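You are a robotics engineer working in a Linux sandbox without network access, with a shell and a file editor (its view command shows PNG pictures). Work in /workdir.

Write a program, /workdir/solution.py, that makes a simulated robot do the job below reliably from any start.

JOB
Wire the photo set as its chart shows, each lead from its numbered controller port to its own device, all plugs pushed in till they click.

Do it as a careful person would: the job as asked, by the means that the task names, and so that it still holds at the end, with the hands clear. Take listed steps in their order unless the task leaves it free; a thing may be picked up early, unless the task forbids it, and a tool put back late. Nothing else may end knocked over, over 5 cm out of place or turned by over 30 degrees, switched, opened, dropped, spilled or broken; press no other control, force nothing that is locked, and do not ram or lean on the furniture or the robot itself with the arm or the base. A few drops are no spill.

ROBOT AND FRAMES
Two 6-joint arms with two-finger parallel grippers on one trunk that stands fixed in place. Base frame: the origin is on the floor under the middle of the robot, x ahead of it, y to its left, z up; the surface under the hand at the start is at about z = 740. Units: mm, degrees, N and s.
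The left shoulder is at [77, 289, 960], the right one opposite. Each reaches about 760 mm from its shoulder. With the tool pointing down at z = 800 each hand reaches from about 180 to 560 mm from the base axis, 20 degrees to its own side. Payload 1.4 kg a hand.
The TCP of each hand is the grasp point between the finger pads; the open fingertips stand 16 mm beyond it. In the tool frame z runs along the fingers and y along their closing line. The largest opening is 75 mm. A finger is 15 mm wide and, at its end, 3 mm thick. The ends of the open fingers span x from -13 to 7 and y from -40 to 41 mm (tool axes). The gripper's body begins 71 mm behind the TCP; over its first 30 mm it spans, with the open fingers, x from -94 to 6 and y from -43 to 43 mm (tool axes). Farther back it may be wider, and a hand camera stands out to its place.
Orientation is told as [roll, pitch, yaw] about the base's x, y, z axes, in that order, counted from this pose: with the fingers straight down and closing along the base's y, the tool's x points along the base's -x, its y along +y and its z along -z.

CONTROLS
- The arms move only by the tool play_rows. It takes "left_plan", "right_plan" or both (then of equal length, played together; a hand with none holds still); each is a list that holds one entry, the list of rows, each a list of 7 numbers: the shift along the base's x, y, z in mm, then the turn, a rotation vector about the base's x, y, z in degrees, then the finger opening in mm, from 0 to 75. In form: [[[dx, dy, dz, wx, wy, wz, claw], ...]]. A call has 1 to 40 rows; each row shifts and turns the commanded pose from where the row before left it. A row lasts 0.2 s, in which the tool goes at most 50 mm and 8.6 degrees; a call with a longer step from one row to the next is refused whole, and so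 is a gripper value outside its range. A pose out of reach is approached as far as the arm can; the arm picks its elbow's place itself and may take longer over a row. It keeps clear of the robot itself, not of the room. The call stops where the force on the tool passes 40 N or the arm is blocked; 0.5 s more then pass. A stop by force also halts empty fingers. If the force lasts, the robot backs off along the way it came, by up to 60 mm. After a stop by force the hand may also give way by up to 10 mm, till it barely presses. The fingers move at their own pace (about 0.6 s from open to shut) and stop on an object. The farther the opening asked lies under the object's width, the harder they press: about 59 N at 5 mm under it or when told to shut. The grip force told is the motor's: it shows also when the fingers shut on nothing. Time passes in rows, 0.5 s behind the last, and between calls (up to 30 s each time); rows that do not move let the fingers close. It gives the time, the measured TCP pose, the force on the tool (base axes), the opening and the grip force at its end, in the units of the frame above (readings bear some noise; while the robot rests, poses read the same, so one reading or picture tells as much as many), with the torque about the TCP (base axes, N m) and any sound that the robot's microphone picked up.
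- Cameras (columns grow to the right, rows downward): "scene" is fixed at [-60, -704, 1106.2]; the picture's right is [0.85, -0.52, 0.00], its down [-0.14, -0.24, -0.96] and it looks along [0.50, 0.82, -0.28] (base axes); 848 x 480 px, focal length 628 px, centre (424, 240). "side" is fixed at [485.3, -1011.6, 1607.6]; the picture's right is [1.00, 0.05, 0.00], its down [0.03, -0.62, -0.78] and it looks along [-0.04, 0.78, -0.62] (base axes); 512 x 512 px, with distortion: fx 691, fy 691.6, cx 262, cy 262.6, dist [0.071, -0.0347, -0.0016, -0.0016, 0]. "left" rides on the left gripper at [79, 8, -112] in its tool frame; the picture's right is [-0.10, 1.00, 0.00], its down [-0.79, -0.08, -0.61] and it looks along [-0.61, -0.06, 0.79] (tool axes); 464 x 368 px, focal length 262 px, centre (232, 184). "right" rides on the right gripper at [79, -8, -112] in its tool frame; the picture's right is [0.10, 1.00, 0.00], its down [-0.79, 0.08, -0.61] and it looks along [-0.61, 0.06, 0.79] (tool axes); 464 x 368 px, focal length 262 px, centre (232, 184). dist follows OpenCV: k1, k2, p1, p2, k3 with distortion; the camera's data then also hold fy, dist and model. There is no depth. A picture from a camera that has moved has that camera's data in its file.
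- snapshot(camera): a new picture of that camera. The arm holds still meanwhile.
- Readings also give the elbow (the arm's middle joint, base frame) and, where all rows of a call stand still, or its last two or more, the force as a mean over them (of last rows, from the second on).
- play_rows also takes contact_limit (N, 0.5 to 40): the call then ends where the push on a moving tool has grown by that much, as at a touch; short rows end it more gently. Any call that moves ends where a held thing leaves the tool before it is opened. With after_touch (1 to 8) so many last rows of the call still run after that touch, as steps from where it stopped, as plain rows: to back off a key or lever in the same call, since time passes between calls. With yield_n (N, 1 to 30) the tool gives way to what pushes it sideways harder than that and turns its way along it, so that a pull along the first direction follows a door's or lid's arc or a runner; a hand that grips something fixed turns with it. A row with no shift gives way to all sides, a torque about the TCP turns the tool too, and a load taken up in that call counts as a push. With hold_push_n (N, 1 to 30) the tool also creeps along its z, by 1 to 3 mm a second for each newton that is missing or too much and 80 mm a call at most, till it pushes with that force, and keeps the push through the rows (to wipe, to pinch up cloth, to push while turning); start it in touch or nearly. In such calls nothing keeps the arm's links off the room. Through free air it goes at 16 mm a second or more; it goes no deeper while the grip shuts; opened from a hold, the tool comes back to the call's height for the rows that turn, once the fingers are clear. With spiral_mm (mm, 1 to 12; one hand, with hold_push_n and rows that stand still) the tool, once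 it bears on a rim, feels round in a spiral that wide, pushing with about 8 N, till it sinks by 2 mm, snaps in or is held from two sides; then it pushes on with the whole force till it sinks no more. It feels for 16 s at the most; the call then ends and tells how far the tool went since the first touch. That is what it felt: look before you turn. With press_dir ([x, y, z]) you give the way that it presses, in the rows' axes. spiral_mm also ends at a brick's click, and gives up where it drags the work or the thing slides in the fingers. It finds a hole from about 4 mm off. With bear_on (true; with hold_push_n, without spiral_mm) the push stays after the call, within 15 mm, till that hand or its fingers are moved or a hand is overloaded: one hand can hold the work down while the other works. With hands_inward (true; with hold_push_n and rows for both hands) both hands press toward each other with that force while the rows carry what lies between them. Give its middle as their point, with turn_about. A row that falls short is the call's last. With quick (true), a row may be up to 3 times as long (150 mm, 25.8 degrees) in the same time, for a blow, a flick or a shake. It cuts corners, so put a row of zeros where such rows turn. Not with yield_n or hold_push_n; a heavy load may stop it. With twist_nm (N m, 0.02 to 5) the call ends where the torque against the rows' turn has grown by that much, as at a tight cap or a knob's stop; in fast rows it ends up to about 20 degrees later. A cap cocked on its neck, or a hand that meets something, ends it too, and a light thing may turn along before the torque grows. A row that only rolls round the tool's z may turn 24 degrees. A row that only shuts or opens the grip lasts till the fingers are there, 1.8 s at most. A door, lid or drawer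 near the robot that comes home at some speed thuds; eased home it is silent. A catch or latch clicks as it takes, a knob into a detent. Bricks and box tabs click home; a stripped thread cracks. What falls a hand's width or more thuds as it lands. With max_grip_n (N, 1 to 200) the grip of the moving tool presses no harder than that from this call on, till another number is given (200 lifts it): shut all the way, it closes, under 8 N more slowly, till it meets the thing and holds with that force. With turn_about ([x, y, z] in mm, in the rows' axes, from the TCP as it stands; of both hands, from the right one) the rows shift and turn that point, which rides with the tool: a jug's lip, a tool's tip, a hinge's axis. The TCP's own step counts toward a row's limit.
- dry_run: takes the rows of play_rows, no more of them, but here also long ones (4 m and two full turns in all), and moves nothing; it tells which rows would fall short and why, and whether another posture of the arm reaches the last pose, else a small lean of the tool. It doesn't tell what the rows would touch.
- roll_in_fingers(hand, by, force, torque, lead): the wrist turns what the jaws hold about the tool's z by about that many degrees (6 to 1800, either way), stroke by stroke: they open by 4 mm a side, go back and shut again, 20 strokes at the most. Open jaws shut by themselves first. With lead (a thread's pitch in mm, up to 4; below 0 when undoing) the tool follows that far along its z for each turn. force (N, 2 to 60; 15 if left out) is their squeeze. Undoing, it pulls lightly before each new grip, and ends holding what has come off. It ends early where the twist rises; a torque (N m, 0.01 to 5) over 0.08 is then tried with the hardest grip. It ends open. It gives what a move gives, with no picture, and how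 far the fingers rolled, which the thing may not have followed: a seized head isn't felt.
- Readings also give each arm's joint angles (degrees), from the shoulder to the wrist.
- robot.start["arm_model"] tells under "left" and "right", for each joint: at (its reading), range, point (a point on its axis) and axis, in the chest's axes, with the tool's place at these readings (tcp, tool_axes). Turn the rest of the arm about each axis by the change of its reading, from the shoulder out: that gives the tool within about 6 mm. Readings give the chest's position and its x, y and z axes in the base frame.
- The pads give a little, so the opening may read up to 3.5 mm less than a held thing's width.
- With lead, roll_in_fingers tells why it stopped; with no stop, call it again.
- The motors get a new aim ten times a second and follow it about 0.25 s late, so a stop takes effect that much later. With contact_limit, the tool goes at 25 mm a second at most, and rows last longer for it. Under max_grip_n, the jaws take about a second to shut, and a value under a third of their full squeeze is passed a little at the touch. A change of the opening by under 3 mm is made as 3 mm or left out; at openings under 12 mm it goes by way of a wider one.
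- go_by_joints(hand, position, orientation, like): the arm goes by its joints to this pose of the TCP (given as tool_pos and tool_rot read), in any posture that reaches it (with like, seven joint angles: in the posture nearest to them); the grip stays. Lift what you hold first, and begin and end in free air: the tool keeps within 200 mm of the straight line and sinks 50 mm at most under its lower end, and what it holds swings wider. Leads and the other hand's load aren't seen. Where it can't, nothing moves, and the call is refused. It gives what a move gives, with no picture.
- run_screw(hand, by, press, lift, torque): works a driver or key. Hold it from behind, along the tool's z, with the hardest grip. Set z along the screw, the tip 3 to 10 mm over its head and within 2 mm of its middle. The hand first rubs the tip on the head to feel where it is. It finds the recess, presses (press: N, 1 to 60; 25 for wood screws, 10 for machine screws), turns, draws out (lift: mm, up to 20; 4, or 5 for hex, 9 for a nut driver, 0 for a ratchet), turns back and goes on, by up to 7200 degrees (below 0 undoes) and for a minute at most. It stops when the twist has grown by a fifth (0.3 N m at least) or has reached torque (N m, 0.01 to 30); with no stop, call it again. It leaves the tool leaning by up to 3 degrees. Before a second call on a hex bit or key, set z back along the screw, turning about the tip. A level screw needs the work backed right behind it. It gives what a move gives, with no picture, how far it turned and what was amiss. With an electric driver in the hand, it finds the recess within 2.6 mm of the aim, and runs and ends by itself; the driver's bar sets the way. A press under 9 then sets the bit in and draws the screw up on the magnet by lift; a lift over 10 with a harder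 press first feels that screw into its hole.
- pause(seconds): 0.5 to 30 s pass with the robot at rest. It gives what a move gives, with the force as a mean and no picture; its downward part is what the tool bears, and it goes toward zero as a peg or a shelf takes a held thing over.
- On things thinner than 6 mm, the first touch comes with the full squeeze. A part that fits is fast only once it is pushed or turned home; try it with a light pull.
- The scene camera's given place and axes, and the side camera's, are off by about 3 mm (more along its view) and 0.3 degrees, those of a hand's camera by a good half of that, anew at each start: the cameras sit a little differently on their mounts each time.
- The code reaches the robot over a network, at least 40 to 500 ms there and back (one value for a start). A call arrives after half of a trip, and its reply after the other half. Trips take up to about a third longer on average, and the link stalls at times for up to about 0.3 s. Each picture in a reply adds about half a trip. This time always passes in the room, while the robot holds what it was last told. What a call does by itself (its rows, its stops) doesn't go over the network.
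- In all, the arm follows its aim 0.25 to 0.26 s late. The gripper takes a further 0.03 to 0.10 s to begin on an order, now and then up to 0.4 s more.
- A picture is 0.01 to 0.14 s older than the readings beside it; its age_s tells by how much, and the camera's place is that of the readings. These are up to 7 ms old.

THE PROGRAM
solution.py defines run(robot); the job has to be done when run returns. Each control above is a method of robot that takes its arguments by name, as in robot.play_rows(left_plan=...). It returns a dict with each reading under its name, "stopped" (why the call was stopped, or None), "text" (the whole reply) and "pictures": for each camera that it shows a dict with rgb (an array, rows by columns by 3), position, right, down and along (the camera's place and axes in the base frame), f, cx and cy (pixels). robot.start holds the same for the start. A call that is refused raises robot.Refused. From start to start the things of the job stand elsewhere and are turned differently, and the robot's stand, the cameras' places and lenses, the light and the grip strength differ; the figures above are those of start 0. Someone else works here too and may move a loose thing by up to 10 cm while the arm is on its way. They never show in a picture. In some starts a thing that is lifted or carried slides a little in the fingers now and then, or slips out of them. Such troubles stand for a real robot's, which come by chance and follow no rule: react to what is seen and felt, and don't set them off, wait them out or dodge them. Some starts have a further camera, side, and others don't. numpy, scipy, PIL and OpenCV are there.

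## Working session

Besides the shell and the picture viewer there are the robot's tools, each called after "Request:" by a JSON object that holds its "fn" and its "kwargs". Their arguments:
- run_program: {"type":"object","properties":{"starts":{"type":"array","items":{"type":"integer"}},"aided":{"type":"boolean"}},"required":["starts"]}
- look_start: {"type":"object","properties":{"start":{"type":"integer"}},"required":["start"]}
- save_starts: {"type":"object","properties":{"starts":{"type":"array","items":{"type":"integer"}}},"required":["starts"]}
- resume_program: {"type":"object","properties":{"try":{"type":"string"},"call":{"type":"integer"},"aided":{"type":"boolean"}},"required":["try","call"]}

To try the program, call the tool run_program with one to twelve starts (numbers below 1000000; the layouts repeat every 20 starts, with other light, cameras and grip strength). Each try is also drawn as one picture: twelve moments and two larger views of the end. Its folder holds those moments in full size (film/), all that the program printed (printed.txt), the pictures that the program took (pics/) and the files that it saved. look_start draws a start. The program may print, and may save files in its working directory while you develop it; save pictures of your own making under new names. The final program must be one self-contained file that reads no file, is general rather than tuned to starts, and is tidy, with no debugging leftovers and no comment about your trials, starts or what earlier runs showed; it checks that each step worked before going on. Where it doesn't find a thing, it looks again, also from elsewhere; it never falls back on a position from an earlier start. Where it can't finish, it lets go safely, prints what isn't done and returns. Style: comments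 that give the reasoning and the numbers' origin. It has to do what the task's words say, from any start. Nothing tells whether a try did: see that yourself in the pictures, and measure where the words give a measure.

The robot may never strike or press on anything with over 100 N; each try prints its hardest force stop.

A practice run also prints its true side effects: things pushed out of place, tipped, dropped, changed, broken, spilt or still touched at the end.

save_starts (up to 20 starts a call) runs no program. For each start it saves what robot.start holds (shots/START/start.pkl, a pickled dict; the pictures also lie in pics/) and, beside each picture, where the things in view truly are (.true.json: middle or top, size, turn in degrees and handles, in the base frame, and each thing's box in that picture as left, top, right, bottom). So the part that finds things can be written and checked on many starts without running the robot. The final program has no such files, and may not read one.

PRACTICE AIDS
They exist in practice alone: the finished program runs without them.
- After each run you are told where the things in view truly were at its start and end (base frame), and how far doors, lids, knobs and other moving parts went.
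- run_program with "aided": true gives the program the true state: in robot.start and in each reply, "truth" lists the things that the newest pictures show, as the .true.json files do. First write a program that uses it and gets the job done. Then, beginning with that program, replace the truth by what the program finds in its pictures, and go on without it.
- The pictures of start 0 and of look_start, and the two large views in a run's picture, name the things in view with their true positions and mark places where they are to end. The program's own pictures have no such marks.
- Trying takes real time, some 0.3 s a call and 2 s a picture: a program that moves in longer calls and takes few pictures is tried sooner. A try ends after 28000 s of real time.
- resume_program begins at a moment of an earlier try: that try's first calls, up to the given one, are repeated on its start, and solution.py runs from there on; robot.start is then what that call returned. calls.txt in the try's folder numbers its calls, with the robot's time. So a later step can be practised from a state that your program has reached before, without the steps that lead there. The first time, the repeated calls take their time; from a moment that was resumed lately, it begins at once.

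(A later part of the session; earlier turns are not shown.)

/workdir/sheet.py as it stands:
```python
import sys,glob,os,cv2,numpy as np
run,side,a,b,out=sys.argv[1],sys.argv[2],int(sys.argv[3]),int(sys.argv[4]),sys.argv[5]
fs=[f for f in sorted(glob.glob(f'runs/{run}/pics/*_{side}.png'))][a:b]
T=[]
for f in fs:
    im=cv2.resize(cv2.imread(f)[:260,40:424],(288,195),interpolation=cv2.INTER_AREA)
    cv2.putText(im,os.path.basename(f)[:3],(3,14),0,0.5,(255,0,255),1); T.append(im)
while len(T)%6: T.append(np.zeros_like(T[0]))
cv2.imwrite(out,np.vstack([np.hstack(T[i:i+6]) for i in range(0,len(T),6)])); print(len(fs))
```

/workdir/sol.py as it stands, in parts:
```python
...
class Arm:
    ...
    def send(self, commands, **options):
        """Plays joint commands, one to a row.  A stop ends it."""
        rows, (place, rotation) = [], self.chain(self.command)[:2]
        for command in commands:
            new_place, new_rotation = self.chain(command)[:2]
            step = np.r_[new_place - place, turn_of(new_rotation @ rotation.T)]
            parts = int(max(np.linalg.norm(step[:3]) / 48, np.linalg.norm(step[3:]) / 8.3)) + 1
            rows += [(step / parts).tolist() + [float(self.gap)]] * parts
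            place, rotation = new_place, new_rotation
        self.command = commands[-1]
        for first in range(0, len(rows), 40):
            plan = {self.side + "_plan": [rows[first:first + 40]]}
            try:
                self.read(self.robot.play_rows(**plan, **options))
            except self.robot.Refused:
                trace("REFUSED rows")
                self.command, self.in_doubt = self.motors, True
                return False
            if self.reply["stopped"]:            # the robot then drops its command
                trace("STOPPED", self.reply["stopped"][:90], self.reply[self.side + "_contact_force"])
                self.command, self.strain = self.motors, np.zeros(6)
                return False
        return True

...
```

View /workdir/view/s253.png

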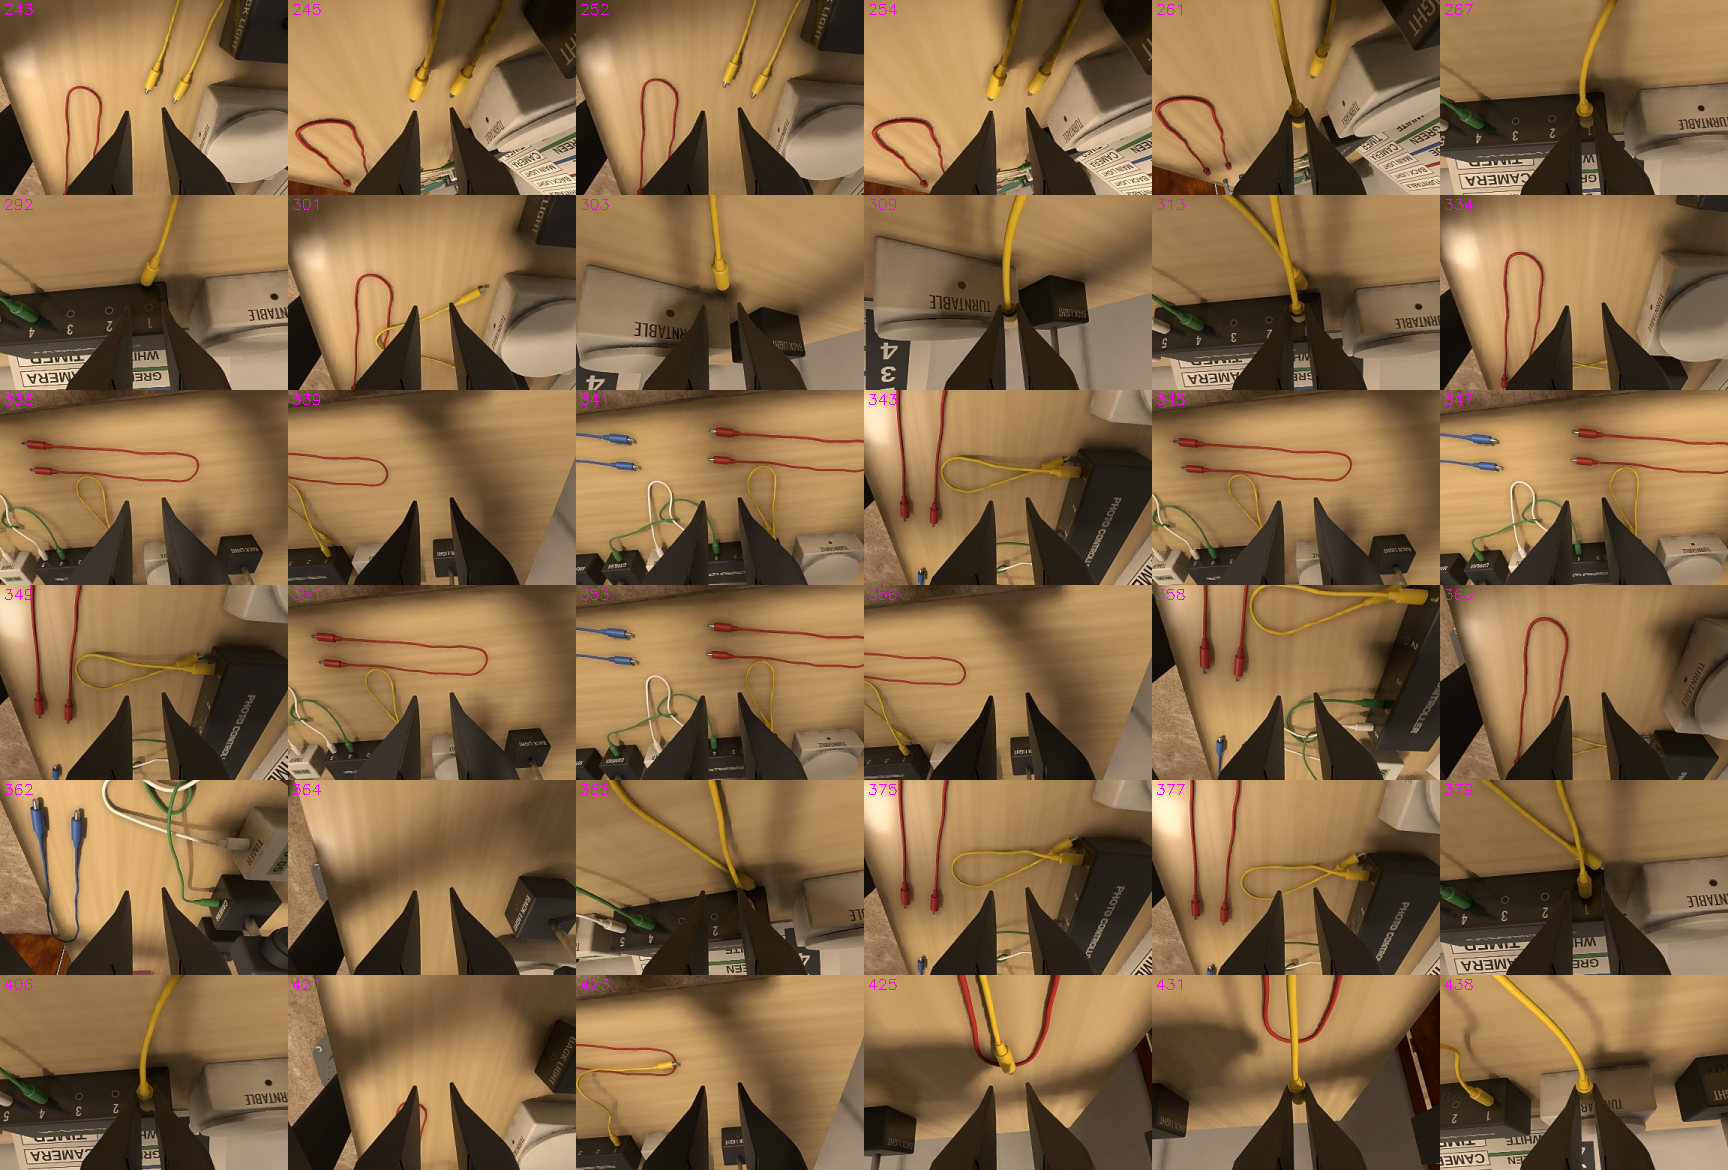

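View /workdir/view/s259.png

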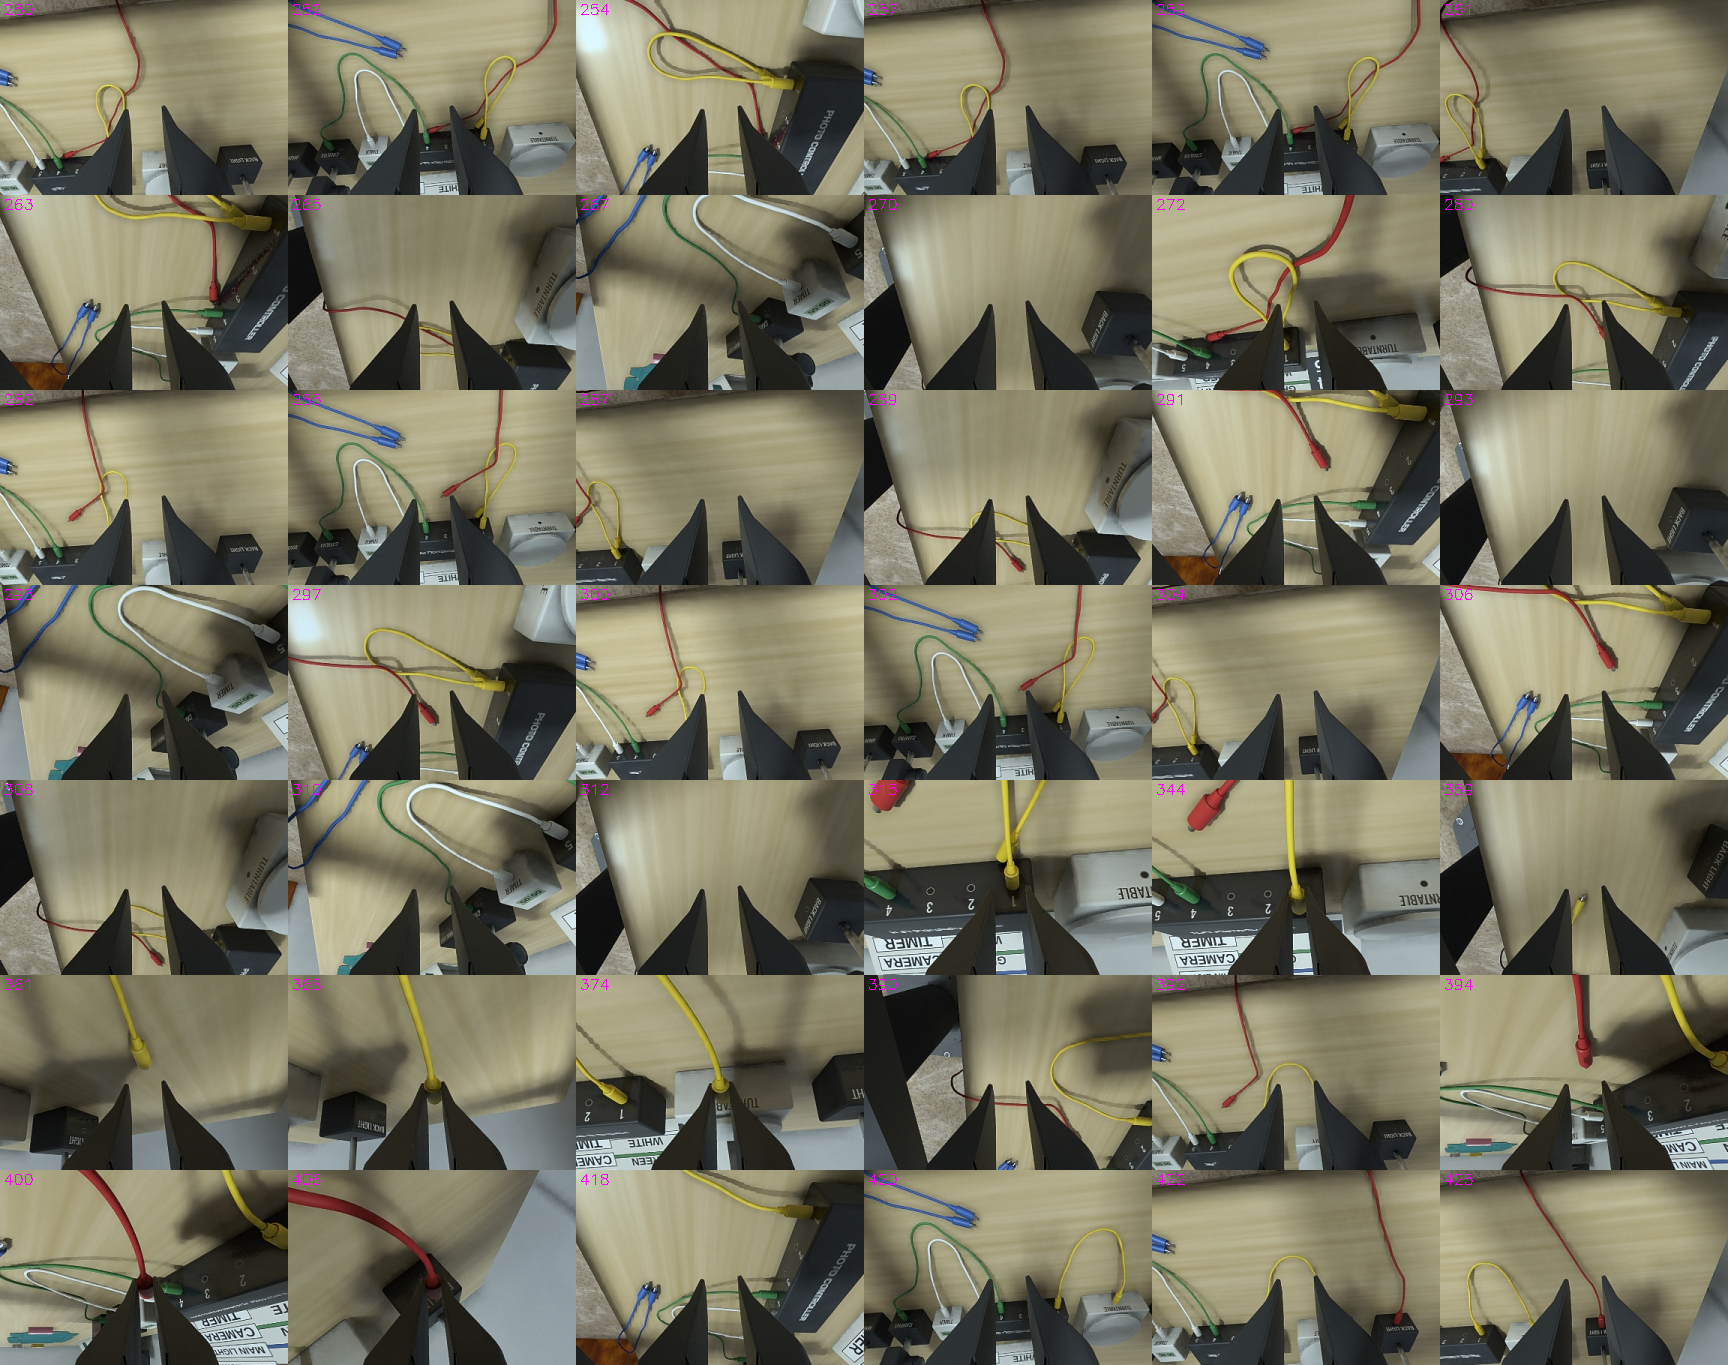

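```bash
cd /workdir && python sheet.py 026_start259 left 0 18 view/s259.png; python sheet.py 026_start259 left 56 74 view/s259b.png; awk '$1>=195 && $1<=256' runs/026_start259/calls.txt | tr '\n' ';' | sed 's/play_rows/p/g; s/ s / /g'; echo; awk '$1>=266 && $1<=301' runs/026_start253/calls.txt | tr '\n' ';' | sed 's/play_rows/p/g; s/ s / /g'
```

```text
18
17
195 392.1 p;196 397.0 p;197 401.9 p;198 407.4 p;199 408.9 p;200 410.1 p;201 411.8 p;202 413.2 go_by_joints;203 417.4 p;204 417.8 snapshot;205 421.9 p;206 422.2 snapshot;207 424.8 p;208 425.2 snapshot;209 430.4 p;210 430.8 snapshot;211 435.5 p;212 435.8 snapshot;213 438.3 p;214 438.7 snapshot;215 443.7 p;216 444.1 snapshot;217 448.7 p;218 449.1 snapshot;219 451.8 p;220 452.2 snapshot;221 456.3 p;222 456.6 snapshot;223 461.2 p;224 461.5 snapshot;225 464.4 p;226 464.8 snapshot;227 468.5 p;228 468.8 snapshot;229 473.7 p;230 474.0 snapshot;231 478.4 p;232 478.7 snapshot;233 480.7 p;234 482.2 p;235 483.9 p;236 485.4 p;237 486.6 p;238 488.4 p;239 492.5 p;240 492.8 snapshot;241 497.5 p;242 497.8 snapshot;243 500.3 p;244 500.7 snapshot;245 504.5 p;246 504.9 snapshot;247 509.2 p;248 509.6 snapshot;249 512.1 p;250 512.4 snapshot;251 516.7 p;252 517.0 snapshot;253 522.1 p;254 522.5 snapshot;255 525.9 p;256 526.1 snapshot;
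266 594.9 p;267 596.6 p;268 597.9 p;269 598.3 snapshot;270 600.3 p;271 601.8 p;272 603.5 p;273 605.6 p;274 610.5 p;275 612.6 p;276 614.9 p;277 620.0 p;278 624.9 p;279 630.7 p;280 636.2 p;281 641.9 p;282 647.8 p;283 649.5 p;284 650.8 p;285 652.5 p;286 653.7 go_by_joints;287 657.9 p;288 658.3 snapshot;289 662.7 p;290 663.1 snapshot;291 665.8 p;292 666.2 snapshot;293 670.4 p;294 670.8 snapshot;295 675.5 p;296 675.9 snapshot;297 680.4 p;298 680.8 snapshot;299 683.7 p;300 684.0 snapshot;301 688.7 p;
```

View /workdir/view/s259.png

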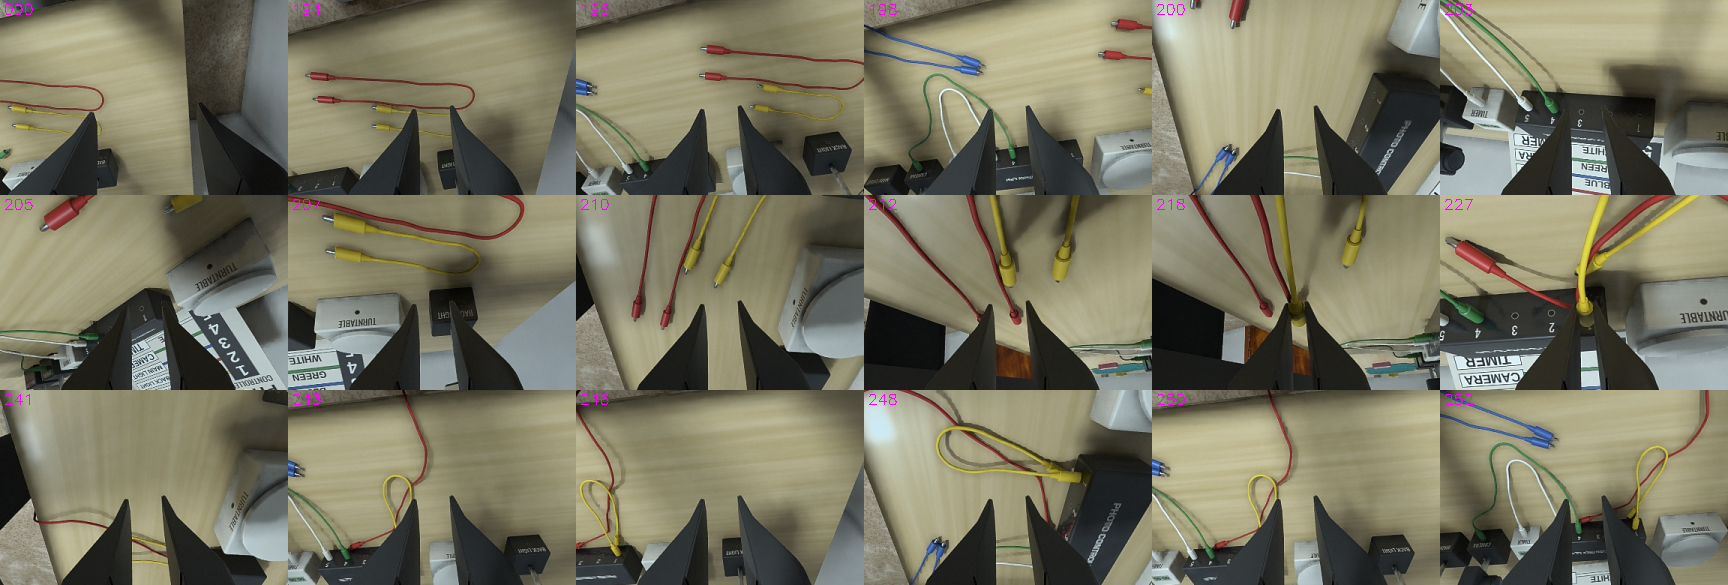

